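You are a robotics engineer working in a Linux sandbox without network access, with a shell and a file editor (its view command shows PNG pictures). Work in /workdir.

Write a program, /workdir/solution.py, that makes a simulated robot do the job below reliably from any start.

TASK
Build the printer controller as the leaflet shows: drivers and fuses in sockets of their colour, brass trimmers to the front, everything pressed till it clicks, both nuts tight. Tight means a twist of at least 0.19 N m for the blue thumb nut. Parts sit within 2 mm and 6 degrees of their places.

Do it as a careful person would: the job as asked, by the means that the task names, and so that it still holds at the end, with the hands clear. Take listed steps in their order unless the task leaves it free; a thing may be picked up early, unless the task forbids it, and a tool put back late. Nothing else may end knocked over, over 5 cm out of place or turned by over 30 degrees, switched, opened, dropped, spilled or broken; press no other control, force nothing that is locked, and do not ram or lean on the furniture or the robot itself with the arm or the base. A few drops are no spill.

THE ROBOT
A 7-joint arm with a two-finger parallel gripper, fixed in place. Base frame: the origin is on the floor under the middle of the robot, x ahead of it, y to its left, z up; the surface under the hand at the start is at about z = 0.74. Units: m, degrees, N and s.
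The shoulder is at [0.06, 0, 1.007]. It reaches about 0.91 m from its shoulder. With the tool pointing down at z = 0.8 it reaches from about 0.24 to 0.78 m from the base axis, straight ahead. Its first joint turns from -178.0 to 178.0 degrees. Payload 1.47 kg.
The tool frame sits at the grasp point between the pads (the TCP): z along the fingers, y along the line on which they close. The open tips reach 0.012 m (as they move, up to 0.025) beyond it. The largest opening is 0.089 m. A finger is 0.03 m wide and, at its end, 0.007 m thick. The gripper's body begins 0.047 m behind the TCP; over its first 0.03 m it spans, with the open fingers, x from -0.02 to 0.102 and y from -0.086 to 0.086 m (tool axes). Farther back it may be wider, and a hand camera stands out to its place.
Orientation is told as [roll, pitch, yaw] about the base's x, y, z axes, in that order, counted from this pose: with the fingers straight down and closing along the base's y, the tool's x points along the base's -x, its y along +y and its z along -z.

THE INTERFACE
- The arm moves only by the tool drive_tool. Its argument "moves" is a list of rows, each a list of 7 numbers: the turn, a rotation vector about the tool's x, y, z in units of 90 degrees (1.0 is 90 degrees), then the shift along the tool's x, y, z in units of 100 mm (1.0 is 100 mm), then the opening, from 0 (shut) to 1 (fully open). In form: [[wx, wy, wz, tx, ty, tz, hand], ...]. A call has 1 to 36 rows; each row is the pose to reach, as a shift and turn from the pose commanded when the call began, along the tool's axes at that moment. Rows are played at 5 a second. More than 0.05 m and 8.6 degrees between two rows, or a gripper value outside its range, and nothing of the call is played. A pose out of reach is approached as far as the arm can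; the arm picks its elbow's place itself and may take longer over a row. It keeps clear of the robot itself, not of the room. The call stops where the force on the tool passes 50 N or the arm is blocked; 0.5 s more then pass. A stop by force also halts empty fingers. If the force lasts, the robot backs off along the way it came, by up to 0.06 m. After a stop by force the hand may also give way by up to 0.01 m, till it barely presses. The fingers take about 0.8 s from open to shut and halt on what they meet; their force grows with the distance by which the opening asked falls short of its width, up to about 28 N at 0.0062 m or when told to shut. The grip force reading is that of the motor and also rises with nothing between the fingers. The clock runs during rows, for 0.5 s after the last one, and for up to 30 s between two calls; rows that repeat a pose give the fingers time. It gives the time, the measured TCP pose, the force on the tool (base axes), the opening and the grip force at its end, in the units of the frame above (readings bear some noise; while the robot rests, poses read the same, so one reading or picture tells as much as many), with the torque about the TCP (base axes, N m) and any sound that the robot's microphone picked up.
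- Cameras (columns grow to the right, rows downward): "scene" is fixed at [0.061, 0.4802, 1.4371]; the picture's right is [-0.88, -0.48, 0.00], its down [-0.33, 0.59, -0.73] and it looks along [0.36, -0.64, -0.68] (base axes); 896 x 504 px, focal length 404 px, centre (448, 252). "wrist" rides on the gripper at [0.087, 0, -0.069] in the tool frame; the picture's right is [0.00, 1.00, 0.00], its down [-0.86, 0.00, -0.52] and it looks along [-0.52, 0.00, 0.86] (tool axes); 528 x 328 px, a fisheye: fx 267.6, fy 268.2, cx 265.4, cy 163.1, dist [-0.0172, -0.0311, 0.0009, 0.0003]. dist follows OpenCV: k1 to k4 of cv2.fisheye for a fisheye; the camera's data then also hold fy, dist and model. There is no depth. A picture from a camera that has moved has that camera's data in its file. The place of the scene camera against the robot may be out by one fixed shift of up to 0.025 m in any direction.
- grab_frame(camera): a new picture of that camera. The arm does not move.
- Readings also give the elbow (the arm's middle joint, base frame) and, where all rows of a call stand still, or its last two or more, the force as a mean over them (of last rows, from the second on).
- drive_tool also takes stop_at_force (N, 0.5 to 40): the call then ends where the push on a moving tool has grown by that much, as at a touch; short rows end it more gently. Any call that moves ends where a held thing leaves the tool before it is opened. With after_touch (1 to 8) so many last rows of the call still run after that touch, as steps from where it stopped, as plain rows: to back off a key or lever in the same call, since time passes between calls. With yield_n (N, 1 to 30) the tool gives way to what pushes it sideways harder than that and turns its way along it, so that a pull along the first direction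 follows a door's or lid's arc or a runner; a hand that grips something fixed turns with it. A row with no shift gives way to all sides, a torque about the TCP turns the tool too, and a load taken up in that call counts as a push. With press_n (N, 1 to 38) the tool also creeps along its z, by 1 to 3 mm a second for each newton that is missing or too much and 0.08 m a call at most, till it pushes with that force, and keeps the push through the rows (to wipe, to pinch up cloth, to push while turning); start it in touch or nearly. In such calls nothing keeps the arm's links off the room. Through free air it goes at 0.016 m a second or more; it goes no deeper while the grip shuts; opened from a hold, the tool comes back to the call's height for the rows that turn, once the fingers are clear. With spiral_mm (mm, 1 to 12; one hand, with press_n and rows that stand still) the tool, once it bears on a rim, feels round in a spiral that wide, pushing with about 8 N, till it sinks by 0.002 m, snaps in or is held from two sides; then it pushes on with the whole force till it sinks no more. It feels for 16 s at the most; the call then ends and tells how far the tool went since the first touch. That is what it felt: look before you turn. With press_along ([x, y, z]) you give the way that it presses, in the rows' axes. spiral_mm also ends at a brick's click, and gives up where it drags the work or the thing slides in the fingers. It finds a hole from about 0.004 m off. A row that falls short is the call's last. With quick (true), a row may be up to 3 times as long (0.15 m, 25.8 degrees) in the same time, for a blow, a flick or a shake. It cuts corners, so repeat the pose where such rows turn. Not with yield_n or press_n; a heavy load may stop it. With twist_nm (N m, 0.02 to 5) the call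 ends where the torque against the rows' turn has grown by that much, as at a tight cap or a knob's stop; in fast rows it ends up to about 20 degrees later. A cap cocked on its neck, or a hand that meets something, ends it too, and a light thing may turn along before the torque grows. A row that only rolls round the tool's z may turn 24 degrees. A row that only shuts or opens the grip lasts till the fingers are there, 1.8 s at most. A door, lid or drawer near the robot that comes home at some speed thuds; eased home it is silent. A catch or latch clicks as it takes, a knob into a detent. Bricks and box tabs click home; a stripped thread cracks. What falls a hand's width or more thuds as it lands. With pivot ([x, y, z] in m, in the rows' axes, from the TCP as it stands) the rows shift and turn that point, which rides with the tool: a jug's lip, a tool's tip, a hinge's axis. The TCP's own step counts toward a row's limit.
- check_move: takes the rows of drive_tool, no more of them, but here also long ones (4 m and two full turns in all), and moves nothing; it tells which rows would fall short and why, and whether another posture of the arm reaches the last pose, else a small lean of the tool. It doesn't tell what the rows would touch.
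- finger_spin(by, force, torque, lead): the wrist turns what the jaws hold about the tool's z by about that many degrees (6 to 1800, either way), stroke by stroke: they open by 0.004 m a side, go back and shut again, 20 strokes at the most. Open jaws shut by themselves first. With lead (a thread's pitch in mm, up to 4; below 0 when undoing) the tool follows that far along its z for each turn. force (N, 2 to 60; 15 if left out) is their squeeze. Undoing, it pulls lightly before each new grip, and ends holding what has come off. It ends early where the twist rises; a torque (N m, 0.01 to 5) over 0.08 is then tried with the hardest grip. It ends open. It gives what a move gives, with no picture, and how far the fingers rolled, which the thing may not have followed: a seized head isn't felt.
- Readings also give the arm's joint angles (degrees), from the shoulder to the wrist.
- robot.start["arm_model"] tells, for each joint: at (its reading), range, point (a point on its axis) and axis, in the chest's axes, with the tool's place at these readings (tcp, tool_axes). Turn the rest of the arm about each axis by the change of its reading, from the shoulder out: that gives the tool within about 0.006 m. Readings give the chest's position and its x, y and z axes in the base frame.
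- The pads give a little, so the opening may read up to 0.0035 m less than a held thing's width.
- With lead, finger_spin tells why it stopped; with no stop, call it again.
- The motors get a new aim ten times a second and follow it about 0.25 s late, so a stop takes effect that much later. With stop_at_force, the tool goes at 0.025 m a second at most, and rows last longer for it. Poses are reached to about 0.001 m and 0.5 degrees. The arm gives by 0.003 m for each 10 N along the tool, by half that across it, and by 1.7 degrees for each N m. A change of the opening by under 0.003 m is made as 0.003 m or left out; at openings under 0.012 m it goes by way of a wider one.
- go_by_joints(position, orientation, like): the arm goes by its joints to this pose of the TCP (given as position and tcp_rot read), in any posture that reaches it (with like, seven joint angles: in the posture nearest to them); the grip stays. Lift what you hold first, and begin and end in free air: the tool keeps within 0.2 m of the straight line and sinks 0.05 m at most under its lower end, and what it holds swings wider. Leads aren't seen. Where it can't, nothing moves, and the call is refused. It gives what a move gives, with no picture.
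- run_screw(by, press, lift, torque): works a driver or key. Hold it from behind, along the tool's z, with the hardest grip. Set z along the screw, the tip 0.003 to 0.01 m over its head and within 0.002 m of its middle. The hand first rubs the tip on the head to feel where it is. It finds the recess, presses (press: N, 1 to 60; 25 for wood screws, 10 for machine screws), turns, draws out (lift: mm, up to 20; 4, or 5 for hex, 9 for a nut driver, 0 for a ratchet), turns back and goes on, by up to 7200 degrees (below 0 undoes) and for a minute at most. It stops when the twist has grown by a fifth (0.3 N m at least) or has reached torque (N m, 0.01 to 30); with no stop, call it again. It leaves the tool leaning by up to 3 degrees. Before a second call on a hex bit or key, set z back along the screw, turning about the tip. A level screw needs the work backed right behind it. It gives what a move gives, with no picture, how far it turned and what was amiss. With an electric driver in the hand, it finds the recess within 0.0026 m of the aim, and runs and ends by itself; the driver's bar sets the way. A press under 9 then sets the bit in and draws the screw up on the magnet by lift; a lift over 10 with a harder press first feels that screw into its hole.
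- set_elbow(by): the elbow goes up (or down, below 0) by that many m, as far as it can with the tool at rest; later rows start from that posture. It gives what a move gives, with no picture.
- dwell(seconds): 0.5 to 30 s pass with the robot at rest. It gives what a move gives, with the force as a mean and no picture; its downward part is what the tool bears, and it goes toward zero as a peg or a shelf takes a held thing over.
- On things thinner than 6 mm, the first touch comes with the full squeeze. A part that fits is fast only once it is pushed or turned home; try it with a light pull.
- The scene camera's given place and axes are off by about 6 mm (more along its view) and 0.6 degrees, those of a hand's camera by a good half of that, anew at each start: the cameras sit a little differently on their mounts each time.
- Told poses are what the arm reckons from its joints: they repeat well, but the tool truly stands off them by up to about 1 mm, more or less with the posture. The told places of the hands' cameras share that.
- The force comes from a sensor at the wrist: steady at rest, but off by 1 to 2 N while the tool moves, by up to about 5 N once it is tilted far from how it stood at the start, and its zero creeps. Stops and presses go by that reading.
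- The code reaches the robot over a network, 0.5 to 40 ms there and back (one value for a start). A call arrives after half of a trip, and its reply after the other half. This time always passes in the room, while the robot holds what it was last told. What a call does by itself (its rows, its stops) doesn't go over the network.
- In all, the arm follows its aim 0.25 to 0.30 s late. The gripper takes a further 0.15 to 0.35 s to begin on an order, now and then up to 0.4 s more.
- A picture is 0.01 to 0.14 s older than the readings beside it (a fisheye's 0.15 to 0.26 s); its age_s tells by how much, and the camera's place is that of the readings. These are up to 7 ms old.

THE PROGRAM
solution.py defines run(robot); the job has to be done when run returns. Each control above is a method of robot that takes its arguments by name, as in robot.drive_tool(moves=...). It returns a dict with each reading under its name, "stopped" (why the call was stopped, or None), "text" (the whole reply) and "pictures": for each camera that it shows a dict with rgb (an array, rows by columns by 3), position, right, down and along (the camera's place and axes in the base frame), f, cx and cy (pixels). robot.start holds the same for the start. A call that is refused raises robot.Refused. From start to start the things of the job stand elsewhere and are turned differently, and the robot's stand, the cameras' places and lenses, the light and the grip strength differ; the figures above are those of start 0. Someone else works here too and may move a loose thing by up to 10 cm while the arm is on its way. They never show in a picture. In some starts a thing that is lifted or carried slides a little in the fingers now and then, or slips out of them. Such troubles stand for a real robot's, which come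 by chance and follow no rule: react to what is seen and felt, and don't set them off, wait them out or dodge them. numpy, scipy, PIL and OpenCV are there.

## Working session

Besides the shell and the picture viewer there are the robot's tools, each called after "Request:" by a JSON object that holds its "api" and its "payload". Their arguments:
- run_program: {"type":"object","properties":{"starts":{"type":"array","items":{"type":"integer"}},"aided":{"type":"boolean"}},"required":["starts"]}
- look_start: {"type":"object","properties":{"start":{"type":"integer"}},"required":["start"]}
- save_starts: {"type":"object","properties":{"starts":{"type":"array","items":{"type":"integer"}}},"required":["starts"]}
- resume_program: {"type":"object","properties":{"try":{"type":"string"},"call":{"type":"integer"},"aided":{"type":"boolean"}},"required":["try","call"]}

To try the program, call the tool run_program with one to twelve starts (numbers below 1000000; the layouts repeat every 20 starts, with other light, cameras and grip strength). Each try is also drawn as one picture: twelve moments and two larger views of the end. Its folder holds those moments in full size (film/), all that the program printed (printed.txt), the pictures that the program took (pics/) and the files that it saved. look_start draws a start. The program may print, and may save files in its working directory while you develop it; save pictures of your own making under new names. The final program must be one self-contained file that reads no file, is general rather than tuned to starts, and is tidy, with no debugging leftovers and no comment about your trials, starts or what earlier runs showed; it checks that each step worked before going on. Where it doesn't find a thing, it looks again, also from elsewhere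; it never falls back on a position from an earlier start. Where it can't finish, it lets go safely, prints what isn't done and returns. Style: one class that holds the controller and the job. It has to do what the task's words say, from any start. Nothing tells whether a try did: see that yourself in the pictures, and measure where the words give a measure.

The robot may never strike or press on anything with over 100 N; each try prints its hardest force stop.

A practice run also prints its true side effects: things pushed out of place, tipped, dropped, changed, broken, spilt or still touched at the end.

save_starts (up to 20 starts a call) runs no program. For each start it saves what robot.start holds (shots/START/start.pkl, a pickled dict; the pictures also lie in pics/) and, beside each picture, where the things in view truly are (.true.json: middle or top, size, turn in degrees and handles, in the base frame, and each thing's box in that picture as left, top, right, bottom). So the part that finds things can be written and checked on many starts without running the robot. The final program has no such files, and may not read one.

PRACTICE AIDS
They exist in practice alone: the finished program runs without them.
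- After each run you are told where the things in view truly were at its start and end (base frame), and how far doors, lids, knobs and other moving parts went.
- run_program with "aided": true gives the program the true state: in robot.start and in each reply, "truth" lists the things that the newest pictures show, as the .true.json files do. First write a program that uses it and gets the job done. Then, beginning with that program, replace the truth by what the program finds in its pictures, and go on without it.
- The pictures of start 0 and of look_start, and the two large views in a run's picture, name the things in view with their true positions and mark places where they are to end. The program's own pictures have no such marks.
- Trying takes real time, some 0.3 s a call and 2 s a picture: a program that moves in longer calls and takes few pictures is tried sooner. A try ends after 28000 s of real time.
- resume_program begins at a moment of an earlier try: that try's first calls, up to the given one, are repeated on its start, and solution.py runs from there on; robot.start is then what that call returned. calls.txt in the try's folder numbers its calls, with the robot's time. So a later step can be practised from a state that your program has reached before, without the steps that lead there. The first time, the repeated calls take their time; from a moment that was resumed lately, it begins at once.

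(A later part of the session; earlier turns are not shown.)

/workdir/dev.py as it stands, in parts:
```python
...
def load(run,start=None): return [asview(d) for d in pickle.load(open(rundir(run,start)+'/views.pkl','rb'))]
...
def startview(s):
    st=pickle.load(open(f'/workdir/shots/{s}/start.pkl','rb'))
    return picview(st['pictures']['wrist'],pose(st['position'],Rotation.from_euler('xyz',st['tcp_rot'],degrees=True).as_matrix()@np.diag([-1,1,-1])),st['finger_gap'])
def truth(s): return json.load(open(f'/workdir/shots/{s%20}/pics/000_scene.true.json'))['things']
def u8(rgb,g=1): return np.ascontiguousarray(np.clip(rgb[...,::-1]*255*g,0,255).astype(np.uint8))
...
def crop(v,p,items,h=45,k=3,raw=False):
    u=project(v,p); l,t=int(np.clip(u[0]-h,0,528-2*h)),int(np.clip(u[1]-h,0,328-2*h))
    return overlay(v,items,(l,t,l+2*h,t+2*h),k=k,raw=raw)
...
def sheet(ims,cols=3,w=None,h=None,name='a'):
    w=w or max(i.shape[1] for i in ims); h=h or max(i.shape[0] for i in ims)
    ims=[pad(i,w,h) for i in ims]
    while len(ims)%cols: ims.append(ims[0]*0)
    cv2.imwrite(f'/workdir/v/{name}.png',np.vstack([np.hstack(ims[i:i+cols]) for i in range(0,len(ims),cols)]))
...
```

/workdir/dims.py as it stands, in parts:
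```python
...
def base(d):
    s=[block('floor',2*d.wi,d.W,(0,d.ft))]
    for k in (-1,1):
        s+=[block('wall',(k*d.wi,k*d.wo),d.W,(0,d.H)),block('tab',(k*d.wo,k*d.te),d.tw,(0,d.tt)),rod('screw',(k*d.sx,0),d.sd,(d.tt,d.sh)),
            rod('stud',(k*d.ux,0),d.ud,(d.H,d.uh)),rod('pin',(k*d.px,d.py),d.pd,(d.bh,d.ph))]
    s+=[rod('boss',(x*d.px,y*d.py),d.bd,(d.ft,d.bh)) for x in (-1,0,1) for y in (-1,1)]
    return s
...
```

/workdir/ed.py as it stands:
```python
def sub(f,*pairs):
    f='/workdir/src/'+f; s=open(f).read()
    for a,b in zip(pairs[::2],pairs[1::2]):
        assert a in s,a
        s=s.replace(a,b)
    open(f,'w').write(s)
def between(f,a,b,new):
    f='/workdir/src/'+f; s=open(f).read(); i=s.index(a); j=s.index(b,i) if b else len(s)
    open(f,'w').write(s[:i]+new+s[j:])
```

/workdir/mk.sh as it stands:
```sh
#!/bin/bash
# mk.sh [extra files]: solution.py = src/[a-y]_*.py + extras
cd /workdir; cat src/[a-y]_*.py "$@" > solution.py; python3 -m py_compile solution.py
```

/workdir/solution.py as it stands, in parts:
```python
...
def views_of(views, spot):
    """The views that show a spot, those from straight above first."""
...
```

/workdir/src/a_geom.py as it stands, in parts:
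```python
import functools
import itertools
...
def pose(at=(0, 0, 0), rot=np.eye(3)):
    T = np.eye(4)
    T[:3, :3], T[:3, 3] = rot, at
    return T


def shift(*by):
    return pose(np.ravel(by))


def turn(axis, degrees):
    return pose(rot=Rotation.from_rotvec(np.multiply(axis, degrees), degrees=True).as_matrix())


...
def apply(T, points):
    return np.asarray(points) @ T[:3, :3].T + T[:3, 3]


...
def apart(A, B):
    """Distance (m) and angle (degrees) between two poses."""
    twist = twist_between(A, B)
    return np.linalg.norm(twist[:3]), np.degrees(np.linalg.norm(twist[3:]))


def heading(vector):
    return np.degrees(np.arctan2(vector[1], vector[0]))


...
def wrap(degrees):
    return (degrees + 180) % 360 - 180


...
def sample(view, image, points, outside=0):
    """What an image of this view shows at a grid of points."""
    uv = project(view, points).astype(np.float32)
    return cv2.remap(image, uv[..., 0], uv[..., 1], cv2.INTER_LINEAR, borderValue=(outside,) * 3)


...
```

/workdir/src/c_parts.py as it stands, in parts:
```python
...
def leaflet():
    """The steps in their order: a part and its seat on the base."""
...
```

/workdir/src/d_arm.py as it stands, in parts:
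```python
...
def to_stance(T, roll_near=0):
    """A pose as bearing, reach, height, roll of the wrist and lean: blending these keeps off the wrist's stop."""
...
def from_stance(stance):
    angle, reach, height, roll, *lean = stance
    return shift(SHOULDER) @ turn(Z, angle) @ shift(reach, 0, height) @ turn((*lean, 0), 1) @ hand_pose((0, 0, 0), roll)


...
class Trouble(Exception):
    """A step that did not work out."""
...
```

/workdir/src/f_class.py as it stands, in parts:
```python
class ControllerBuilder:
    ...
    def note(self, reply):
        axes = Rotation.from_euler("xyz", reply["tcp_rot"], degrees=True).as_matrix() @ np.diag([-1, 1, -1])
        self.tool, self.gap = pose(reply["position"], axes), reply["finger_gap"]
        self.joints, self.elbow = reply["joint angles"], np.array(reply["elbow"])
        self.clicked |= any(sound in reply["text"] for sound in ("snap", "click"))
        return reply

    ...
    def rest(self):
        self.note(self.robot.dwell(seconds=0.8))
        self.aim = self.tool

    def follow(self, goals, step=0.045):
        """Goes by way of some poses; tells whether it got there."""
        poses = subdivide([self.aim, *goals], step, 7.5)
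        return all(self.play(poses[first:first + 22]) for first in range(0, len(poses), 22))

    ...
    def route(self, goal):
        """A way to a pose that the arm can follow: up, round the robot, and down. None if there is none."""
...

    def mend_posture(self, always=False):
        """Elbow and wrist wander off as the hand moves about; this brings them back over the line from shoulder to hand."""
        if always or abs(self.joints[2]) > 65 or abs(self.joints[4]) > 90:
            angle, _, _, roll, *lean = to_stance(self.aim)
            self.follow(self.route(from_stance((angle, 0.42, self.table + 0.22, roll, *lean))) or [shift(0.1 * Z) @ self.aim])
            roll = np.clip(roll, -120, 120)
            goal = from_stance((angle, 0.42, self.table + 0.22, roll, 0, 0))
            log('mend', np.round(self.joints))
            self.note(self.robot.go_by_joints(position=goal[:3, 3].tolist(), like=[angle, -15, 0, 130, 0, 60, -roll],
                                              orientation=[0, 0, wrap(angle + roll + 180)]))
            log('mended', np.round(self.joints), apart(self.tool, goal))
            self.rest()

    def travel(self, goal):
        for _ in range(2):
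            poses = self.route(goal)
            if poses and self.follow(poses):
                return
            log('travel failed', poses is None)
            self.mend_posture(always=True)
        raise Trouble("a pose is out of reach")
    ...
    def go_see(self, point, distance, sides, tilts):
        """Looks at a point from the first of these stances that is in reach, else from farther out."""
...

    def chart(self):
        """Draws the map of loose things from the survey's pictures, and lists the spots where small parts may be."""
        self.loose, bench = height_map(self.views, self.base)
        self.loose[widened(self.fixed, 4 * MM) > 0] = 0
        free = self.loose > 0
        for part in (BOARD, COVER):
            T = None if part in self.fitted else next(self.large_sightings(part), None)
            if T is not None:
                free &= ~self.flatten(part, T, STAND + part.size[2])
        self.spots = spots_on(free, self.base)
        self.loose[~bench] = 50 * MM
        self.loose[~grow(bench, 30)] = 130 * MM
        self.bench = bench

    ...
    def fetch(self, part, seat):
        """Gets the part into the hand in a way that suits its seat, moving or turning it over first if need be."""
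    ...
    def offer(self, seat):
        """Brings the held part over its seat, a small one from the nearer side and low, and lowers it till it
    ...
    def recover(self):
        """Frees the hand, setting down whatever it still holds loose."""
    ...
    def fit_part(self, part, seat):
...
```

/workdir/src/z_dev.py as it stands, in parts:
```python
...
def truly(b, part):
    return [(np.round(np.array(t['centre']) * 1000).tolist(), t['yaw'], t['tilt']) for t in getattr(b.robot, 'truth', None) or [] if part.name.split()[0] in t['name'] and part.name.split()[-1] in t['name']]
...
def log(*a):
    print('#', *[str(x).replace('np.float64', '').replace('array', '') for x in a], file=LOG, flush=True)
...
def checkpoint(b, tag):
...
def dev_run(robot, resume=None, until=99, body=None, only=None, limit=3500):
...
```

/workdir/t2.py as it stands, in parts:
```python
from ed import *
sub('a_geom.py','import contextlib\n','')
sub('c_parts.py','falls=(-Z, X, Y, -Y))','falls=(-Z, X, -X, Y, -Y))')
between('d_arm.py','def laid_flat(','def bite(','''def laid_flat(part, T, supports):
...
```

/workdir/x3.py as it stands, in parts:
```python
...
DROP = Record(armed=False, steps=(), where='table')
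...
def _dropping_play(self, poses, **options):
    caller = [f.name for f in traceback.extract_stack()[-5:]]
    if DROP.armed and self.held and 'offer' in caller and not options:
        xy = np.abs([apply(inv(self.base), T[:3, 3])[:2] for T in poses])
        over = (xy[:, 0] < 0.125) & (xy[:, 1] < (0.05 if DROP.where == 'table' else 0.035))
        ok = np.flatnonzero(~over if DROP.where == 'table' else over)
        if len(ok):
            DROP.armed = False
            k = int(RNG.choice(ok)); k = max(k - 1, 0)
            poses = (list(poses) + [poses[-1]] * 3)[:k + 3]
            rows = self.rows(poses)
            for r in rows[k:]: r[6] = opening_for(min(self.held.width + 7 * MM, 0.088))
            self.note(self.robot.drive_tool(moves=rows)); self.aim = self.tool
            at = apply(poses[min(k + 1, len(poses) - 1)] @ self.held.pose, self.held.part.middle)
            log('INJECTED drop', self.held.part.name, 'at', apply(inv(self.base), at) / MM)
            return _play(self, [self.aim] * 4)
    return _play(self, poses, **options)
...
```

```bash
cd /workdir
python - <<'E'
from ed import *
sub('src/f_class.py','''    def mend_posture(self, always=False):
        """Elbow and wrist wander off as the hand moves about; this brings them back over the line from shoulder to hand."""
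        if always or abs(self.joints[2]) > 65 or abs(self.joints[4]) > 90:
            angle, _, _, roll, *lean = to_stance(self.aim)
            self.follow(self.route(from_stance((angle, 0.42, self.table + 0.22, roll, *lean))) or [shift(0.1 * Z) @ self.aim])
            roll = np.clip(roll, -120, 120)
            goal = from_stance((angle, 0.42, self.table + 0.22, roll, 0, 0))
            log('mend', np.round(self.joints))
            self.note(self.robot.go_by_joints(position=goal[:3, 3].tolist(), like=[angle, -15, 0, 130, 0, 60, -roll],
                                              orientation=[0, 0, wrap(angle + roll + 180)]))
            log('mended', np.round(self.joints), apart(self.tool, goal))
            self.rest()
''','''    def mend_posture(self, always=False):
        """Elbow and wrist wander off as the hand moves about; this brings them back over the line from shoulder to hand."""
        if not always and abs(self.joints[2]) < 65 and abs(self.joints[4]) < 90:
            return
        angle, _, _, roll, *lean = to_stance(self.aim)
        clear = self.table + 0.22
        self.follow(self.route(from_stance((angle, 0.42, clear, roll, *lean))) or [self.aim])
        for most in (120, 90, 60, 30, 0):
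            for _ in range(4):
                if self.tool[2, 3] < clear - 0.04:
                    self.follow([shift(0.04 * Z) @ self.aim])
            roll = np.clip(roll, -most, most)
            goal = from_stance((angle, 0.42, clear, roll, 0, 0))
            log('mend', np.round(self.joints))
            with contextlib.suppress(self.robot.Refused):
                self.note(self.robot.go_by_joints(position=goal[:3, 3].tolist(), like=[angle, -15, 0, 130, 0, 60, -roll],
                                                  orientation=[0, 0, wrap(angle + roll + 180)]))
                return self.rest()
        raise Trouble("the arm is stuck at a joint's stop")
''','''    def chart(self):
''','''    def portraits(self):
        """Pictures of the assembly from above and from its four corners."""
        point, back = apply(self.base, 0.02 * Z), heading(self.base[:3, 1])
        return [self.go_see(point, 0.2, [back + roll], [tilt, 10])
                for roll, tilt in ((-125, -5), (-45, -5), (0, 25), (45, -5), (125, -5))]

    def chart(self):
''')
sub('src/a_geom.py','import functools','import contextlib\nimport functools')
E
cat > x1.py <<'E'
def run(robot):
    DROP.where = 'over'
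    def body(b):
        fresh = False
        for i, (part, seat) in enumerate(leaflet()):
            if i in (6, 8): continue
            checkpoint(b, i)
            seat = b.base @ seat
            if i in (0, 2, 4, 5, 7, 16):
                try: b.fit_part(part, seat)
                except Trouble: log('FAILED')
                fresh = False
                continue
            if not fresh: b.portraits()
            try:
                s = b.fetch(part, seat); DROP.armed = True; b.offer(s)
            except Trouble as t:
                log('TROUBLE', t); b.recover(); b.mishap = None
            DROP.armed = False
            vs = b.portraits(); fresh = True
            log('SAMPLE', i, part.name, vs[0].number, truly(b, part))
    dev_run(robot, body=body)
E
./mk.sh src/z_dev.py x3.py x1.py
```

```text
Traceback (most recent call last):
  File "<stdin>", line 2, in <module>
  File "/workdir/ed.py", line 2, in sub
    f='/workdir/src/'+f; s=open(f).read()
                           ~~~~^^^
FileNotFoundError: [Errno 2] No such file or directory: '/workdir/src/src/f_class.py'
```

Request:
{"api": "run_program", "payload": {"starts": [61,62,65,68], "aided": true}}

```text
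start 61: the program ran to its end; ended at 196 s after 168 calls; force stops 0; side effects: none; picture: runs/029_start61/film.png
truly, at the start (base frame, m): controller cover middle [0.527, 0.458, 0.756], turned -48.0 degrees; controller board middle [0.282, 0.339, 0.757], turned -43.0 degrees; red stepper driver middle [0.515, 0.199, 0.746], turned -43.0 degrees; green stepper driver middle [0.377, 0.233, 0.746], turned -25.0 degrees; purple stepper driver middle [0.586, 0.139, 0.746], turned -41.0 degrees; white stepper driver middle [0.475, 0.121, 0.746], turned 132.0 degrees; blue stepper driver middle [0.434, 0.172, 0.746], turned -36.0 degrees; small heat sink middle [0.379, 0.327, 0.746], turned -15.0 degrees; small heat sink middle [0.383, 0.162, 0.746], turned 161.0 degrees; small heat sink middle [0.495, 0.403, 0.746], turned -130.0 degrees; small heat sink middle [0.614, 0.313, 0.746], turned -126.0 degrees; small heat sink middle [0.545, 0.15, 0.746], turned -127.0 degrees; radio module middle [0.577, 0.203, 0.747], turned 64.0 degrees; red fuse middle [0.315, 0.499, 0.755], turned -45.0 degrees; yellow fuse middle [0.284, 0.467, 0.755], turned -45.0 degrees; green terminal block middle [0.392, 0.497, 0.745], turned -90.0 degrees
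truly, at the end (base frame, m): controller cover middle [0.527, 0.458, 0.756], turned -48.0 degrees; controller board middle [0.458, 0.352, 0.756], turned -45.0 degrees; red stepper driver middle [0.515, 0.199, 0.746], turned -43.0 degrees; green stepper driver middle [0.377, 0.233, 0.746], turned -25.0 degrees; purple stepper driver middle [0.586, 0.139, 0.746], turned -41.0 degrees; white stepper driver middle [0.475, 0.121, 0.746], turned 132.0 degrees; blue stepper driver middle [0.434, 0.172, 0.746], turned -36.0 degrees; small heat sink middle [0.379, 0.327, 0.746], turned -15.0 degrees; small heat sink middle [0.383, 0.162, 0.746], turned 161.0 degrees; small heat sink middle [0.495, 0.403, 0.746], turned -130.0 degrees; small heat sink middle [0.614, 0.313, 0.746], turned -126.0 degrees; small heat sink middle [0.545, 0.15, 0.746], turned -127.0 degrees; radio module middle [0.577, 0.203, 0.747], turned 64.0 degrees; green terminal block middle [0.392, 0.497, 0.745], turned -90.0 degrees; green terminal block middle [0.326, 0.389, 0.745], turned -43.0 degrees; cover fan middle [0.479, 0.241, 0.745], turned 108.0 degrees
Traceback (most recent call last):
  File "solution.py", line 1716, in dev_run
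    if body: return body(b)
                    ~~~~^^^
  File "solution.py", line 1773, in body
    if not fresh: b.portraits()
                  ^^^^^^^^^^^
AttributeError: 'ControllerBuilder' object has no attribute 'portraits'

start 62: the program ran to its end; ended at 213 s after 178 calls; force stops 0; side effects: none; picture: runs/029_start62/film.png
truly, at the start (base frame, m): controller cover middle [0.521, 0.096, 0.756], turned -88.0 degrees; controller board middle [0.264, 0.191, 0.757], turned -87.0 degrees; red stepper driver middle [0.268, -0.095, 0.746], turned -101.0 degrees; green stepper driver middle [0.287, 0.053, 0.746], turned -151.0 degrees; purple stepper driver middle [0.229, -0.164, 0.746], turned -80.0 degrees; white stepper driver middle [0.24, -0.009, 0.746], turned -69.0 degrees; blue stepper driver middle [0.309, -0.054, 0.746], turned -90.0 degrees; small heat sink middle [0.307, -0.123, 0.746], turned -179.0 degrees; small heat sink middle [0.528, -0.163, 0.746], turned -62.0 degrees; small heat sink middle [0.345, 0.09, 0.746], turned -159.0 degrees; small heat sink middle [0.284, -0.187, 0.746], turned 84.0 degrees; small heat sink middle [0.461, 0.054, 0.746], turned -14.0 degrees; radio module middle [0.487, -0.121, 0.747], turned -45.0 degrees; red fuse middle [0.425, 0.28, 0.755], turned -90.0 degrees; yellow fuse middle [0.381, 0.28, 0.755], turned -90.0 degrees; green terminal block middle [0.585, 0.237, 0.745], turned 173.0 degrees
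truly, at the end (base frame, m): controller cover middle [0.521, 0.096, 0.756], turned -88.0 degrees; controller board middle [0.423, 0.075, 0.756], turned -90.0 degrees; red stepper driver middle [0.268, -0.095, 0.746], turned -101.0 degrees; green stepper driver middle [0.287, 0.053, 0.746], turned -151.0 degrees; purple stepper driver middle [0.229, -0.164, 0.746], turned -80.0 degrees; white stepper driver middle [0.24, -0.009, 0.746], turned -69.0 degrees; blue stepper driver middle [0.309, -0.054, 0.746], turned -90.0 degrees; small heat sink middle [0.307, -0.123, 0.746], turned -179.0 degrees; small heat sink middle [0.345, 0.09, 0.746], turned -159.0 degrees; small heat sink middle [0.284, -0.187, 0.746], turned 84.0 degrees; small heat sink middle [0.461, 0.054, 0.746], turned -14.0 degrees; radio module middle [0.487, -0.121, 0.747], turned -45.0 degrees; yellow fuse middle [0.381, 0.28, 0.755], turned -90.0 degrees; green terminal block middle [0.585, 0.237, 0.745], turned 173.0 degrees; green terminal block middle [0.388, 0.148, 0.747], turned -90.0 degrees; cover fan middle [0.364, -0.083, 0.745], turned 56.0 degrees
Traceback (most recent call last):
  File "solution.py", line 1716, in dev_run
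    if body: return body(b)
                    ~~~~^^^
  File "solution.py", line 1773, in body
    if not fresh: b.portraits()
                  ^^^^^^^^^^^
AttributeError: 'ControllerBuilder' object has no attribute 'portraits'

start 65: the program ran to its end; ended at 210 s after 172 calls; force stops 0; side effects: none; picture: runs/029_start65/film.png
truly, at the start (base frame, m): controller cover middle [0.594, 0.098, 0.756], turned -93.0 degrees; controller board middle [0.318, 0.197, 0.757], turned -91.0 degrees; red stepper driver middle [0.382, -0.07, 0.746], turned -68.0 degrees; green stepper driver middle [0.381, 0.087, 0.746], turned -152.0 degrees; purple stepper driver middle [0.311, -0.199, 0.746], turned -117.0 degrees; white stepper driver middle [0.297, 0.029, 0.746], turned -70.0 degrees; blue stepper driver middle [0.398, 0.022, 0.746], turned -121.0 degrees; small heat sink middle [0.417, 0.084, 0.746], turned -98.0 degrees; small heat sink middle [0.403, -0.026, 0.746], turned -39.0 degrees; small heat sink middle [0.52, -0.064, 0.746], turned -18.0 degrees; small heat sink middle [0.468, -0.115, 0.746], turned -120.0 degrees; small heat sink middle [0.531, 0.156, 0.746], turned -159.0 degrees; radio module middle [0.528, 0.003, 0.747], turned -2.0 degrees; red fuse middle [0.475, 0.28, 0.755], turned -90.0 degrees; yellow fuse middle [0.431, 0.28, 0.755], turned -90.0 degrees; green terminal block middle [0.526, 0.216, 0.745], turned 109.0 degrees
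truly, at the end (base frame, m): controller cover middle [0.594, 0.098, 0.756], turned -93.0 degrees; controller board middle [0.473, 0.075, 0.756], turned -90.0 degrees; red stepper driver middle [0.382, -0.07, 0.746], turned -68.0 degrees; green stepper driver middle [0.381, 0.087, 0.746], turned -152.0 degrees; purple stepper driver middle [0.311, -0.199, 0.746], turned -117.0 degrees; white stepper driver middle [0.297, 0.029, 0.746], turned -70.0 degrees; blue stepper driver middle [0.398, 0.022, 0.746], turned -121.0 degrees; small heat sink middle [0.417, 0.084, 0.746], turned -98.0 degrees; small heat sink middle [0.403, -0.026, 0.746], turned -39.0 degrees; small heat sink middle [0.52, -0.064, 0.746], turned -18.0 degrees; small heat sink middle [0.468, -0.115, 0.746], turned -120.0 degrees; small heat sink middle [0.531, 0.156, 0.746], turned -159.0 degrees; radio module middle [0.528, 0.003, 0.747], turned -2.0 degrees; yellow fuse middle [0.431, 0.28, 0.755], turned -90.0 degrees; green terminal block middle [0.526, 0.216, 0.745], turned 109.0 degrees; green terminal block middle [0.39, 0.162, 0.745], turned -10.0 degrees
Traceback (most recent call last):
  File "solution.py", line 1716, in dev_run
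    if body: return body(b)
                    ~~~~^^^
  File "solution.py", line 1773, in body
    if not fresh: b.portraits()
                  ^^^^^^^^^^^
AttributeError: 'ControllerBuilder' object has no attribute 'portraits'

start 68: the program ran to its end; ended at 194 s after 162 calls; force stops 0; side effects: none; picture: runs/029_start68/film.png
truly, at the start (base frame, m): controller cover middle [0.339, 0.548, 0.756], turned -48.0 degrees; controller board middle [0.087, 0.453, 0.757], turned -48.0 degrees; red stepper driver middle [0.362, 0.25, 0.746], turned -29.0 degrees; green stepper driver middle [0.263, 0.326, 0.746], turned -58.0 degrees; purple stepper driver middle [0.344, 0.285, 0.746], turned -63.0 degrees; white stepper driver middle [0.179, 0.334, 0.746], turned -73.0 degrees; blue stepper driver middle [0.262, 0.255, 0.746], turned -18.0 degrees; small heat sink middle [0.084, 0.374, 0.746], turned 37.0 degrees; small heat sink middle [0.191, 0.596, 0.746], turned -16.0 degrees; small heat sink middle [0.233, 0.44, 0.746], turned -127.0 degrees; small heat sink middle [0.164, 0.559, 0.746], turned 99.0 degrees; small heat sink middle [0.395, 0.187, 0.746], turned 78.0 degrees; radio module middle [0.324, 0.316, 0.747], turned -144.0 degrees; red fuse middle [0.138, 0.605, 0.755], turned -45.0 degrees; yellow fuse middle [0.107, 0.573, 0.755], turned -45.0 degrees; green terminal block middle [0.218, 0.392, 0.745], turned 63.0 degrees
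truly, at the end (base frame, m): controller cover middle [0.339, 0.548, 0.756], turned -48.0 degrees; controller board middle [0.281, 0.458, 0.756], turned -45.0 degrees; red stepper driver middle [0.362, 0.25, 0.746], turned -29.0 degrees; green stepper driver middle [0.263, 0.326, 0.746], turned -58.0 degrees; purple stepper driver middle [0.344, 0.285, 0.746], turned -63.0 degrees; white stepper driver middle [0.179, 0.334, 0.746], turned -73.0 degrees; blue stepper driver middle [0.262, 0.255, 0.746], turned -18.0 degrees; small heat sink middle [0.084, 0.374, 0.746], turned 37.0 degrees; small heat sink middle [0.191, 0.596, 0.746], turned -16.0 degrees; small heat sink middle [0.233, 0.44, 0.746], turned -127.0 degrees; small heat sink middle [0.164, 0.559, 0.746], turned 99.0 degrees; small heat sink middle [0.395, 0.187, 0.746], turned 78.0 degrees; radio module middle [0.324, 0.316, 0.747], turned -144.0 degrees; red fuse middle [0.138, 0.605, 0.755], turned -45.0 degrees; yellow fuse middle [0.107, 0.573, 0.755], turned -45.0 degrees; green terminal block middle [0.218, 0.392, 0.745], turned 63.0 degrees
Traceback (most recent call last):
  File "solution.py", line 1716, in dev_run
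    if body: return body(b)
                    ~~~~^^^
  File "solution.py", line 1773, in body
    if not fresh: b.portraits()
                  ^^^^^^^^^^^
AttributeError: 'ControllerBuilder' object has no attribute 'portraits'
```

```bash
cd /workdir; cat ed.py; python - <<'E'
from ed import *
sub('f_class.py','''        if always or abs(self.joints[2]) > 65 or abs(self.joints[4]) > 90:
            angle, _, _, roll, *lean = to_stance(self.aim)
            self.follow(self.route(from_stance((angle, 0.42, self.table + 0.22, roll, *lean))) or [shift(0.1 * Z) @ self.aim])
            roll = np.clip(roll, -120, 120)
            goal = from_stance((angle, 0.42, self.table + 0.22, roll, 0, 0))
            log('mend', np.round(self.joints))
            self.note(self.robot.go_by_joints(position=goal[:3, 3].tolist(), like=[angle, -15, 0, 130, 0, 60, -roll],
                                              orientation=[0, 0, wrap(angle + roll + 180)]))
            log('mended', np.round(self.joints), apart(self.tool, goal))
            self.rest()
''','''        if not always and abs(self.joints[2]) < 65 and abs(self.joints[4]) < 90:
            return
        angle, _, _, roll, *lean = to_stance(self.aim)
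        clear = self.table + 0.22
        self.follow(self.route(from_stance((angle, 0.42, clear, roll, *lean))) or [self.aim])
        for most in (120, 90, 60, 30, 0):
            for _ in range(4):
                if self.tool[2, 3] < clear - 0.04:
                    self.follow([shift(0.04 * Z) @ self.aim])
            roll = np.clip(roll, -most, most)
            goal = from_stance((angle, 0.42, clear, roll, 0, 0))
            log('mend', np.round(self.joints))
            with contextlib.suppress(self.robot.Refused):
                self.note(self.robot.go_by_joints(position=goal[:3, 3].tolist(), like=[angle, -15, 0, 130, 0, 60, -roll],
                                                  orientation=[0, 0, wrap(angle + roll + 180)]))
                return self.rest()
        raise Trouble("the arm is stuck at a joint's stop")
''','''    def chart(self):
''','''    def portraits(self):
        """Pictures of the assembly from above and from its four corners."""
        point, back = apply(self.base, 0.02 * Z), heading(self.base[:3, 1])
        return [self.go_see(point, 0.2, [back + roll], [tilt, 10])
                for roll, tilt in ((-125, -5), (-45, -5), (0, 25), (45, -5), (125, -5))]

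    def chart(self):
''')
sub('a_geom.py','import functools','import contextlib\nimport functools')
E
./mk.sh src/z_dev.py x3.py x1.py; grep -c "def portraits" solution.py
cat > t.py <<'E'
from dev import *
V=load('029',62); S=[v for v in V if 'survey' in v.name]
p=np.array([.388,.148,.747])
sheet([crop(v,p,[],h=70,k=3,raw=True) for v in views_of(S,p)[:2]+V[-2:]],4)
E
python t.py; ./nt 029 62
```

```text
def sub(f,*pairs):
    f='/workdir/src/'+f; s=open(f).read()
    for a,b in zip(pairs[::2],pairs[1::2]):
        assert a in s,a
        s=s.replace(a,b)
    open(f,'w').write(s)
def between(f,a,b,new):
    f='/workdir/src/'+f; s=open(f).read(); i=s.index(a); j=s.index(b,i) if b else len(s)
    open(f,'w').write(s[:i]+new+s[j:])
1
base [422.7 75.3 740.0 0.0 0.0 -89.8] mount [2.6 2. 0.8] 50 spots
==== checkpoint 0 call 134 real 115 sim 65
inspect board [263.6 190.9 751.9 -0.5 0.1 -87.1] 0.73
grip board [-12.0 0.0 17.7 180.0 0.0 0.0] cost 5363 w 58.0 gap 68.0 share 0.5 skew 0 -30 direct
hover [263.3 191.0 751.9 -0.1 0.0 -87.3] 0.66 'off' [-0.3 0. ]
short 0.1
truth in hand [0.4 -0.2 1.6] tilt 5 yaw 0
in hand 0.18 23.32 [-0.6 0.7 -0.1] [0.4 1.1 0.6] gap 0.0
in hand 0.18 20.97 [-0.9 -0.1 -2.7] [0.1 1.2 0.7] gap 0.0
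touched [0. 0.5 6.5] seat yaw in tool 0
offered [0. 1.1 3.1]
spiralled [-0.2 0.1 0.1]
pressed [-0.2 0.1 0.1] True
==== checkpoint 1 call 178 real 160 sim 96
END Traceback most recent call last:
```

View /workdir/v/a.png

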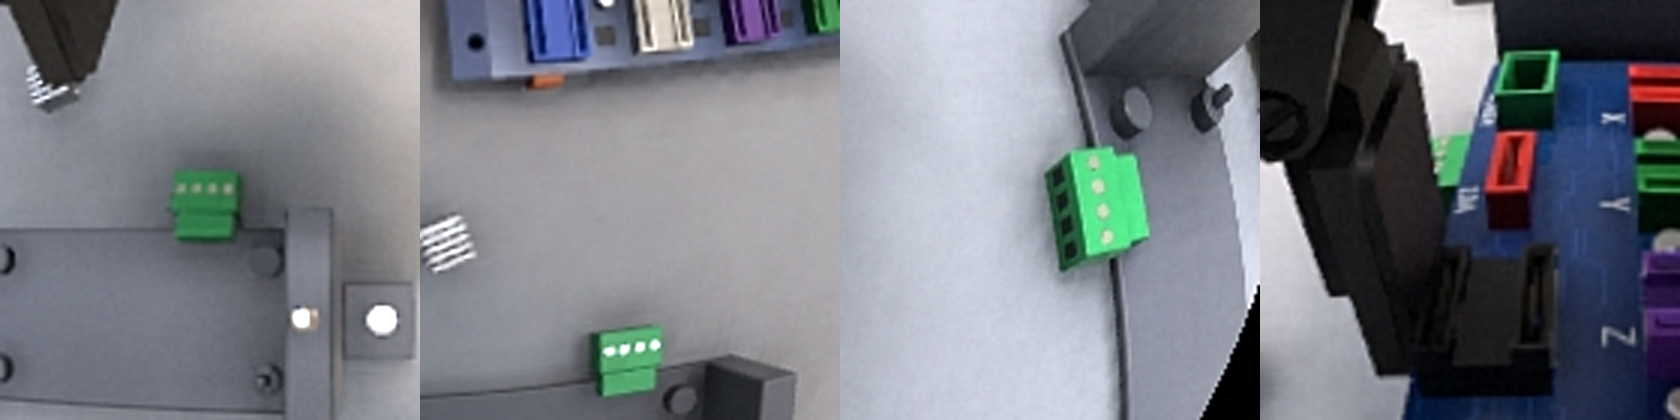

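```bash
cd /workdir; cat > t.py <<'E'
from dev import *
ims=[]
for s in range(20):
    st=pickle.load(open(f'/workdir/shots/{s}/start.pkl','rb')); p=st['pictures']['scene']
    v=Record(camera=pose(p['position'],Rotation.from_matrix(np.c_[p['right'],p['down'],p['along']]).as_matrix()),focal=np.array([p['f']]*2),centre=np.array([p['cx'],p['cy']]),lens=None)
    T={t['name']:t for t in truth(s)}
    c,b=np.array(T['controller cover']['centre']),np.array(T['controller board']['centre'])
    yaw=-90 if T['controller board']['yaw']<-68 else -45
    F=shift((c*0.55+b*0.45)*(1,1,0)+0.748*Z)@turn(Z,yaw)
    g=np.dstack([*np.meshgrid(np.arange(-0.14,0.24,0.00125),-np.arange(-0.1,0.1,0.00125)),np.zeros((160,304))])
    im=u8(sample(v,p['rgb'].astype(np.float32)/255,apply(F,g)),1.2); cv2.putText(im,str(s),(2,14),0,0.5,(0,255,255),1); ims.append(im)
sheet(ims,5)
E
python t.py
```

```text
(no output)
```

View /workdir/v/a.png

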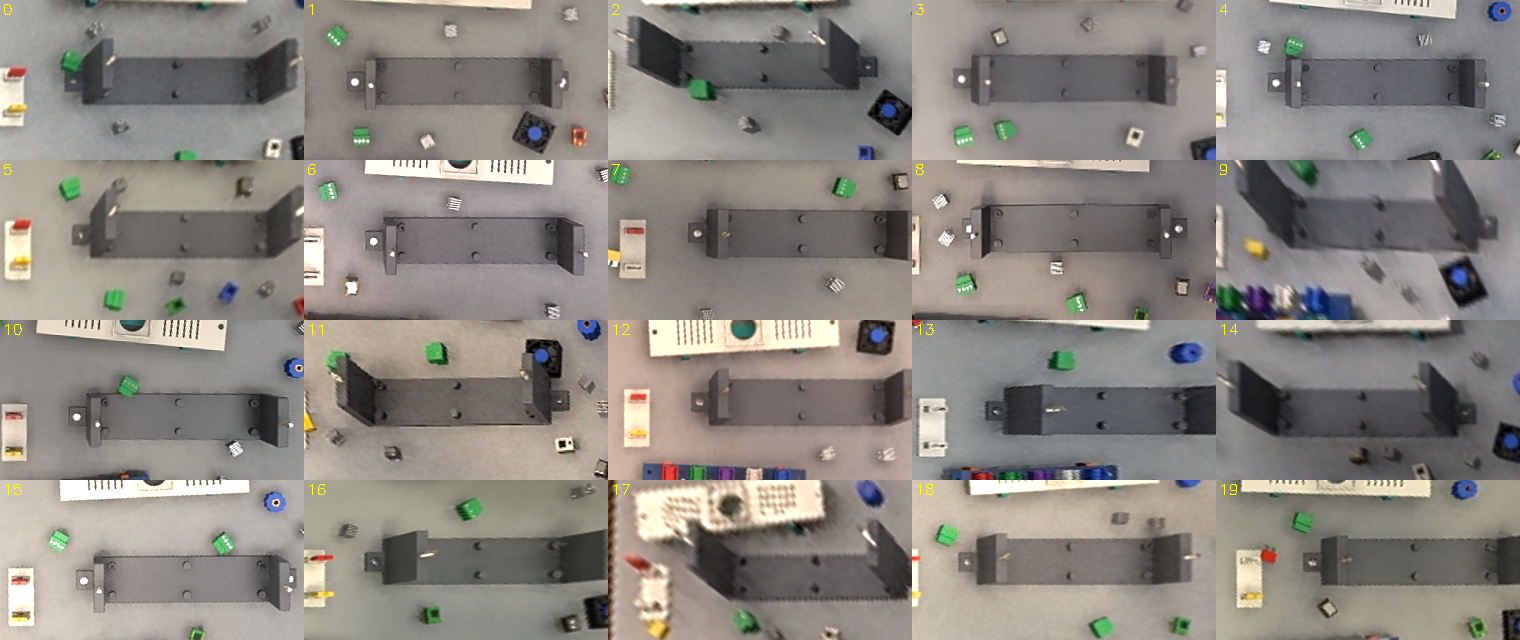

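Request:
{"api": "run_program", "payload": {"starts": [61,65,68,72], "aided": true}}

```text
start 61: the program ran to its end; ended at 3168 s after 2309 calls; force stops 0; side effects: none; picture: runs/030_start61/film.png
truly, at the start (base frame, m): controller cover middle [0.527, 0.458, 0.756], turned -48.0 degrees; controller board middle [0.282, 0.339, 0.757], turned -43.0 degrees; red stepper driver middle [0.515, 0.199, 0.746], turned -43.0 degrees; green stepper driver middle [0.377, 0.233, 0.746], turned -25.0 degrees; purple stepper driver middle [0.586, 0.139, 0.746], turned -41.0 degrees; white stepper driver middle [0.475, 0.121, 0.746], turned 132.0 degrees; blue stepper driver middle [0.434, 0.172, 0.746], turned -36.0 degrees; small heat sink middle [0.379, 0.327, 0.746], turned -15.0 degrees; small heat sink middle [0.383, 0.162, 0.746], turned 161.0 degrees; small heat sink middle [0.495, 0.403, 0.746], turned -130.0 degrees; small heat sink middle [0.614, 0.313, 0.746], turned -126.0 degrees; small heat sink middle [0.545, 0.15, 0.746], turned -127.0 degrees; radio module middle [0.577, 0.203, 0.747], turned 64.0 degrees; red fuse middle [0.315, 0.499, 0.755], turned -45.0 degrees; yellow fuse middle [0.284, 0.467, 0.755], turned -45.0 degrees; green terminal block middle [0.392, 0.497, 0.745], turned -90.0 degrees
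truly, at the end (base frame, m): controller cover middle [0.459, 0.352, 0.788], turned -45.0 degrees; controller board middle [0.555, 0.156, 0.752], turned -168.0 degrees; red stepper driver middle [0.625, 0.155, 0.755], turned -168.0 degrees; green stepper driver middle [0.592, 0.148, 0.754], turned -168.0 degrees; purple stepper driver middle [0.559, 0.14, 0.755], turned -168.0 degrees; white stepper driver middle [0.525, 0.134, 0.754], turned -168.0 degrees; blue stepper driver middle [0.492, 0.127, 0.754], turned -168.0 degrees; small heat sink middle [0.379, 0.327, 0.746], turned -15.0 degrees; small heat sink middle [0.593, 0.143, 0.764], turned -168.0 degrees; small heat sink middle [0.495, 0.403, 0.746], turned -130.0 degrees; small heat sink middle [0.51, 0.121, 0.752], turned -154.0 degrees; radio module middle [0.577, 0.203, 0.747], turned 64.0 degrees; red fuse middle [0.315, 0.499, 0.755], turned -45.0 degrees; yellow fuse middle [0.284, 0.467, 0.755], turned -45.0 degrees; green terminal block middle [0.392, 0.497, 0.745], turned -90.0 degrees; green terminal block middle [0.326, 0.389, 0.745], turned -43.0 degrees

start 65: the program ran to its end; ended at 2121 s after 1584 calls; force stops 0; side effects: none; picture: runs/030_start65/film.png
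truly, at the start (base frame, m): controller cover middle [0.594, 0.098, 0.756], turned -93.0 degrees; controller board middle [0.318, 0.197, 0.757], turned -91.0 degrees; red stepper driver middle [0.382, -0.07, 0.746], turned -68.0 degrees; green stepper driver middle [0.381, 0.087, 0.746], turned -152.0 degrees; purple stepper driver middle [0.311, -0.199, 0.746], turned -117.0 degrees; white stepper driver middle [0.297, 0.029, 0.746], turned -70.0 degrees; blue stepper driver middle [0.398, 0.022, 0.746], turned -121.0 degrees; small heat sink middle [0.417, 0.084, 0.746], turned -98.0 degrees; small heat sink middle [0.403, -0.026, 0.746], turned -39.0 degrees; small heat sink middle [0.52, -0.064, 0.746], turned -18.0 degrees; small heat sink middle [0.468, -0.115, 0.746], turned -120.0 degrees; small heat sink middle [0.531, 0.156, 0.746], turned -159.0 degrees; radio module middle [0.528, 0.003, 0.747], turned -2.0 degrees; red fuse middle [0.475, 0.28, 0.755], turned -90.0 degrees; yellow fuse middle [0.431, 0.28, 0.755], turned -90.0 degrees; green terminal block middle [0.526, 0.216, 0.745], turned 109.0 degrees
truly, at the end (base frame, m): controller cover middle [0.473, 0.076, 0.788], turned 90.0 degrees; controller board middle [0.473, 0.075, 0.756], turned -90.0 degrees; purple stepper driver middle [0.554, 0.081, 0.746], turned -2.0 degrees; small heat sink middle [0.512, 0.053, 0.746], turned -59.0 degrees; small heat sink middle [0.403, -0.026, 0.746], turned -39.0 degrees; small heat sink middle [0.52, -0.064, 0.746], turned -18.0 degrees; small heat sink middle [0.519, 0.028, 0.746], turned -15.0 degrees; radio module middle [0.528, 0.003, 0.747], turned -2.0 degrees; red fuse middle [0.451, 0.114, 0.763], turned -88.0 degrees; yellow fuse middle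 [0.431, 0.28, 0.755], turned -90.0 degrees; green terminal block middle [0.426, 0.037, 0.75], turned 2.0 degrees; green terminal block middle [0.41, 0.15, 0.745], turned 116.0 degrees; cover fan middle [0.458, 0.075, 0.796], turned 2.0 degrees; blue thumb nut middle [0.489, 0.184, 0.794], turned -161.0 degrees; blue thumb nut middle [0.492, -0.033, 0.794], turned 174.0 degrees; cover rest middle [0.594, 0.098, 0.746], turned -93.0 degrees

start 68: the program ran to its end; ended at 1846 s after 1369 calls; force stops 0; side effects: none; picture: runs/030_start68/film.png
truly, at the start (base frame, m): controller cover middle [0.339, 0.548, 0.756], turned -48.0 degrees; controller board middle [0.087, 0.453, 0.757], turned -48.0 degrees; red stepper driver middle [0.362, 0.25, 0.746], turned -29.0 degrees; green stepper driver middle [0.263, 0.326, 0.746], turned -58.0 degrees; purple stepper driver middle [0.344, 0.285, 0.746], turned -63.0 degrees; white stepper driver middle [0.179, 0.334, 0.746], turned -73.0 degrees; blue stepper driver middle [0.262, 0.255, 0.746], turned -18.0 degrees; small heat sink middle [0.084, 0.374, 0.746], turned 37.0 degrees; small heat sink middle [0.191, 0.596, 0.746], turned -16.0 degrees; small heat sink middle [0.233, 0.44, 0.746], turned -127.0 degrees; small heat sink middle [0.164, 0.559, 0.746], turned 99.0 degrees; small heat sink middle [0.395, 0.187, 0.746], turned 78.0 degrees; radio module middle [0.324, 0.316, 0.747], turned -144.0 degrees; red fuse middle [0.138, 0.605, 0.755], turned -45.0 degrees; yellow fuse middle [0.107, 0.573, 0.755], turned -45.0 degrees; green terminal block middle [0.218, 0.392, 0.745], turned 63.0 degrees
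truly, at the end (base frame, m): controller cover middle [0.281, 0.459, 0.788], turned 135.0 degrees; controller board middle [0.281, 0.458, 0.756], turned -45.0 degrees; purple stepper driver middle [0.325, 0.475, 0.746], turned -24.0 degrees; small heat sink middle [0.361, 0.442, 0.746], turned 135.0 degrees; small heat sink middle [0.196, 0.614, 0.746], turned 3.0 degrees; small heat sink middle [0.232, 0.439, 0.746], turned -132.0 degrees; small heat sink middle [0.369, 0.452, 0.746], turned -141.0 degrees; radio module middle [0.252, 0.424, 0.747], turned 140.0 degrees; red fuse middle [0.211, 0.432, 0.743], turned -22.0 degrees; yellow fuse middle [0.161, 0.525, 0.743], turned -42.0 degrees; green terminal block middle [0.213, 0.457, 0.75], turned 130.0 degrees; green terminal block middle [0.186, 0.459, 0.745], turned 30.0 degrees; cover fan middle [0.295, 0.473, 0.797], turned 135.0 degrees; blue thumb nut middle [0.159, 0.637, 0.746], turned -163.0 degrees; blue thumb nut middle [0.243, 0.267, 0.746], turned -123.0 degrees; cover rest middle [0.339, 0.548, 0.746], turned -48.0 degrees

start 72: the program ran to its end; ended at 3486 s after 2409 calls; force stops 0; side effects: none; picture: runs/030_start72/film.png
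truly, at the start (base frame, m): controller cover middle [0.396, 0.54, 0.756], turned -42.0 degrees; controller board middle [0.239, 0.415, 0.757], turned -47.0 degrees; red stepper driver middle [0.375, 0.188, 0.746], turned -44.0 degrees; green stepper driver middle [0.21, 0.334, 0.746], turned -60.0 degrees; purple stepper driver middle [0.44, 0.17, 0.746], turned -72.0 degrees; white stepper driver middle [0.379, 0.27, 0.746], turned -8.0 degrees; blue stepper driver middle [0.454, 0.25, 0.746], turned -22.0 degrees; small heat sink middle [0.136, 0.395, 0.746], turned -22.0 degrees; small heat sink middle [0.347, 0.292, 0.746], turned 60.0 degrees; small heat sink middle [0.363, 0.355, 0.746], turned 66.0 degrees; small heat sink middle [0.506, 0.302, 0.746], turned -76.0 degrees; small heat sink middle [0.413, 0.303, 0.746], turned 53.0 degrees; radio module middle [0.523, 0.185, 0.747], turned -166.0 degrees; red fuse middle [0.244, 0.569, 0.755], turned -45.0 degrees; yellow fuse middle [0.213, 0.538, 0.755], turned -45.0 degrees; green terminal block middle [0.369, 0.735, 0.745], turned 84.0 degrees
truly, at the end (base frame, m): controller cover middle [0.387, 0.423, 0.788], turned 135.0 degrees; controller board middle [0.387, 0.423, 0.756], turned -45.0 degrees; purple stepper driver middle [0.423, 0.461, 0.75], turned 79.0 degrees; white stepper driver middle [0.422, 0.409, 0.761], turned -45.0 degrees; small heat sink middle [0.347, 0.292, 0.746], turned 60.0 degrees; small heat sink middle [0.457, 0.435, 0.746], turned 144.0 degrees; radio module middle [0.29, 0.341, 0.747], turned -11.0 degrees; red fuse middle [0.329, 0.406, 0.743], turned -42.0 degrees; yellow fuse middle [0.278, 0.521, 0.743], turned -43.0 degrees; green terminal block middle [0.414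, 0.343, 0.75], turned 135.0 degrees; green terminal block middle [0.247, 0.439, 0.75], turned -150.0 degrees; cover fan middle [0.501, 0.419, 0.745], turned -42.0 degrees; blue thumb nut middle [0.323, 0.507, 0.799], turned -7.0 degrees; blue thumb nut middle [0.484, 0.367, 0.794], turned 113.0 degrees; cover rest middle [0.396, 0.54, 0.746], turned -42.0 degrees; circuit board rest middle [0.239, 0.415, 0.746], turned -47.0 degrees
green driver: it is no longer where it was
blue driver: it slipped out of the fingers
blue driver: it was not found
blue driver: it was not found
blue driver: it was not found
blue driver: it was not found
blue driver: it was not found
```

```bash
cd /workdir; grep -h "SAMPLE\|INJECTED\|left the tool" runs/030_start*/log.txt | sed 's/_dropping.*stopped in/ /' | cut -c1-190 | grep -v "^[0-9]" | awk '/INJECTED/{printf "%s ", $0; next} {print}' | sed 's/# //g; s/INJECTED drop//; s/SAMPLE/|/' | cut -c1-200 | head -60
```

```text
 red driver at [-68.2  14.5  39.1] | 1 red driver 37 [([425.0, 417.0, 767.0], -39.0, 8)]
 purple driver at [-0.  14.5 39.1] | 3 purple driver 73 [([470.0, 364.0, 765.0], -45.0, 21)]
 heat sink at [34.1 16.5 46.2] | 9 heat sink 125 [([379.0, 327.0, 746.0], -15.0, 0), ([446.0, 388.0, 773.0], -45.0, 0), ([495.0, 403.0, 746.0], -130.0, 0), ([614.0, 313.0, 746.0], -126.0, 0), ([511.0,
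 heat sink at [68.5 30.9 46.4] | 10 heat sink 153 [([379.0, 327.0, 746.0], -15.0, 0), ([446.0, 388.0, 773.0], -45.0, 0), ([495.0, 403.0, 746.0], -130.0, 0), ([542.0, 335.0, 746.0], 142.0, 0), ([511.0,
| 11 red fuse 199 [([315.0, 499.0, 755.0], -45.0, 0)]
| 12 yellow fuse 226 [([284.0, 467.0, 755.0], -45.0, 0)]
| 13 radio module 234 [([577.0, 203.0, 747.0], 64.0, 0)]
| 14 terminal block 272 [([392.0, 497.0, 745.0], -90.0, 90)]
| 15 terminal block 296 [([392.0, 497.0, 745.0], -90.0, 90)]
| 17 fan 347 []
 thumb nut at [-108.6    0.    73. ] | 18 thumb nut 356 []
| 19 thumb nut 385 []
 red driver at [-68.2  14.5  39.1] | 1 red driver 37 [([489.0, 143.0, 765.0], -90.0, 21)]
 purple driver at [ 0.  14.5 39.1] | 3 purple driver 58 [([554.0, 81.0, 746.0], -2.0, 175)]
 heat sink at [34.1 16.5 46.2] | 9 heat sink 126 [([417.0, 84.0, 746.0], -98.0, 0), ([403.0, -26.0, 746.0], -39.0, 0), ([520.0, -64.0, 746.0], -18.0, 0), ([519.0, 27.0, 746.0], -15.0, 90), ([489.0, 10
 heat sink at [68.4 31.  45.9] | 10 heat sink 135 [([512.0, 53.0, 746.0], -59.0, 90), ([403.0, -26.0, 746.0], -39.0, 0), ([520.0, -64.0, 746.0], -18.0, 0), ([519.0, 27.0, 746.0], -15.0, 90), ([489.0, 
 red fuse at [-37.5 -17.8  41.7] | 11 red fuse 144 [([451.0, 114.0, 763.0], -88.0, 90)]
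| 12 yellow fuse 152 [([431.0, 280.0, 755.0], -90.0, 0)]
| 13 radio module 160 [([528.0, 3.0, 747.0], -2.0, 0)]
 terminal block at [-74.6 -31.9  43.4] | 14 terminal block 175 [([526.0, 216.0, 745.0], 109.0, 90)]
 terminal block at [ 74.5 -17.8  43.1] | 15 terminal block 190 [([426.0, 37.0, 750.0], 2.0, 90)]
 fan at [ 0.  0. 69.] | 17 fan 208 []
 thumb nut at [-108.6    0.    73. ] | 18 thumb nut 217 []
 thumb nut at [108.6  12.   73. ] | 19 thumb nut 226 []
 red driver at [-68.2  14.5  39.1] | 1 red driver 37 [([246.0, 519.0, 765.0], -45.0, 24)]
 purple driver at [ 0.  14.5 39.1] | 3 purple driver 55 [([326.0, 475.0, 746.0], -23.0, 175)]
 heat sink at [34.1 16.5 46.2] | 9 heat sink 86 [([84.0, 374.0, 746.0], 37.0, 0), ([191.0, 596.0, 746.0], -16.0, 0), ([232.0, 439.0, 746.0], -131.0, 0), ([269.0, 494.0, 773.0], -45.0, 0), ([369.0, 452
 heat sink at [68.1 31.2 46. ] | 10 heat sink 97 [([361.0, 442.0, 746.0], 135.0, 0), ([191.0, 596.0, 746.0], -16.0, 0), ([232.0, 439.0, 746.0], -131.0, 0), ([269.0, 494.0, 773.0], -45.0, 0), ([369.0, 
 red fuse at [-37.5 -17.8  41.7] | 11 red fuse 106 [([210.0, 437.0, 743.0], -23.0, 90)]
 yellow fuse at [-94.3 -34.   67.5] | 12 yellow fuse 114 [([161.0, 525.0, 743.0], -40.0, 90)]
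 radio module at [  0.1 -31.8  39.7] | 13 radio module 123 [([252.0, 424.0, 747.0], 140.0, 0)]
 terminal block at [-74.5 -17.8  43.1] | 14 terminal block 138 [([208.0, 459.0, 752.0], 61.0, 81)]
| 15 terminal block 149 [([213.0, 457.0, 750.0], 130.0, 90)]
 fan at [-0.  12.  69.1] | 17 fan 167 []
 thumb nut at [-108.6    0.    73. ] | 18 thumb nut 176 []
 thumb nut at [108.6 -12.   73. ] | 19 thumb nut 188 []
 red driver at [-68.2  14.5  39.1] | 1 red driver 37 [([360.0, 506.0, 748.0], 173.0, 90)]
 purple driver at [ 0.  14.5 39.1] | 3 purple driver 77 [([423.0, 461.0, 750.0], 79.0, 90)]
 heat sink at [34.1 16.5 46.2] | 9 heat sink 268 [([347.0, 292.0, 746.0], 60.0, 0), ([375.0, 459.0, 773.0], 135.0, 0), ([457.0, 435.0, 746.0], 144.0, 90), ([413.0, 303.0, 746.0], 53.0, 0)]
 heat sink at [68.2 31.  46. ] | 10 heat sink 279 [([347.0, 292.0, 746.0], 60.0, 0), ([375.0, 459.0, 773.0], 135.0, 0), ([457.0, 435.0, 746.0], 144.0, 90), ([463.0, 402.0, 746.0], 135.0, 0)]
 red fuse at [-37.5 -17.8  41.7] | 11 red fuse 288 [([329.0, 406.0, 743.0], -42.0, 90)]
 yellow fuse at [-95.6 -34.9 110.8] | 12 yellow fuse 298 [([278.0, 521.0, 743.0], -43.0, 90)]
 radio module at [  0.  -31.6  39.8] | 13 radio module 307 [([290.0, 341.0, 747.0], -11.0, 180)]
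 terminal block at [-74.5 -17.8  43.1] | 14 terminal block 322 [([369.0, 735.0, 745.0], 84.0, 90), ([247.0, 439.0, 750.0], -150.0, 90)]
 terminal block at [ 74.5 -17.8  43.1] | 15 terminal block 339 [([414.0, 343.0, 750.0], 135.0, 0), ([247.0, 439.0, 750.0], -150.0, 90)]
| 17 fan 356 []
 thumb nut at [-108.6    0.    73. ] | 18 thumb nut 365 []
 thumb nut at [108.5  14.9  72.9] | 19 thumb nut 376 []
```

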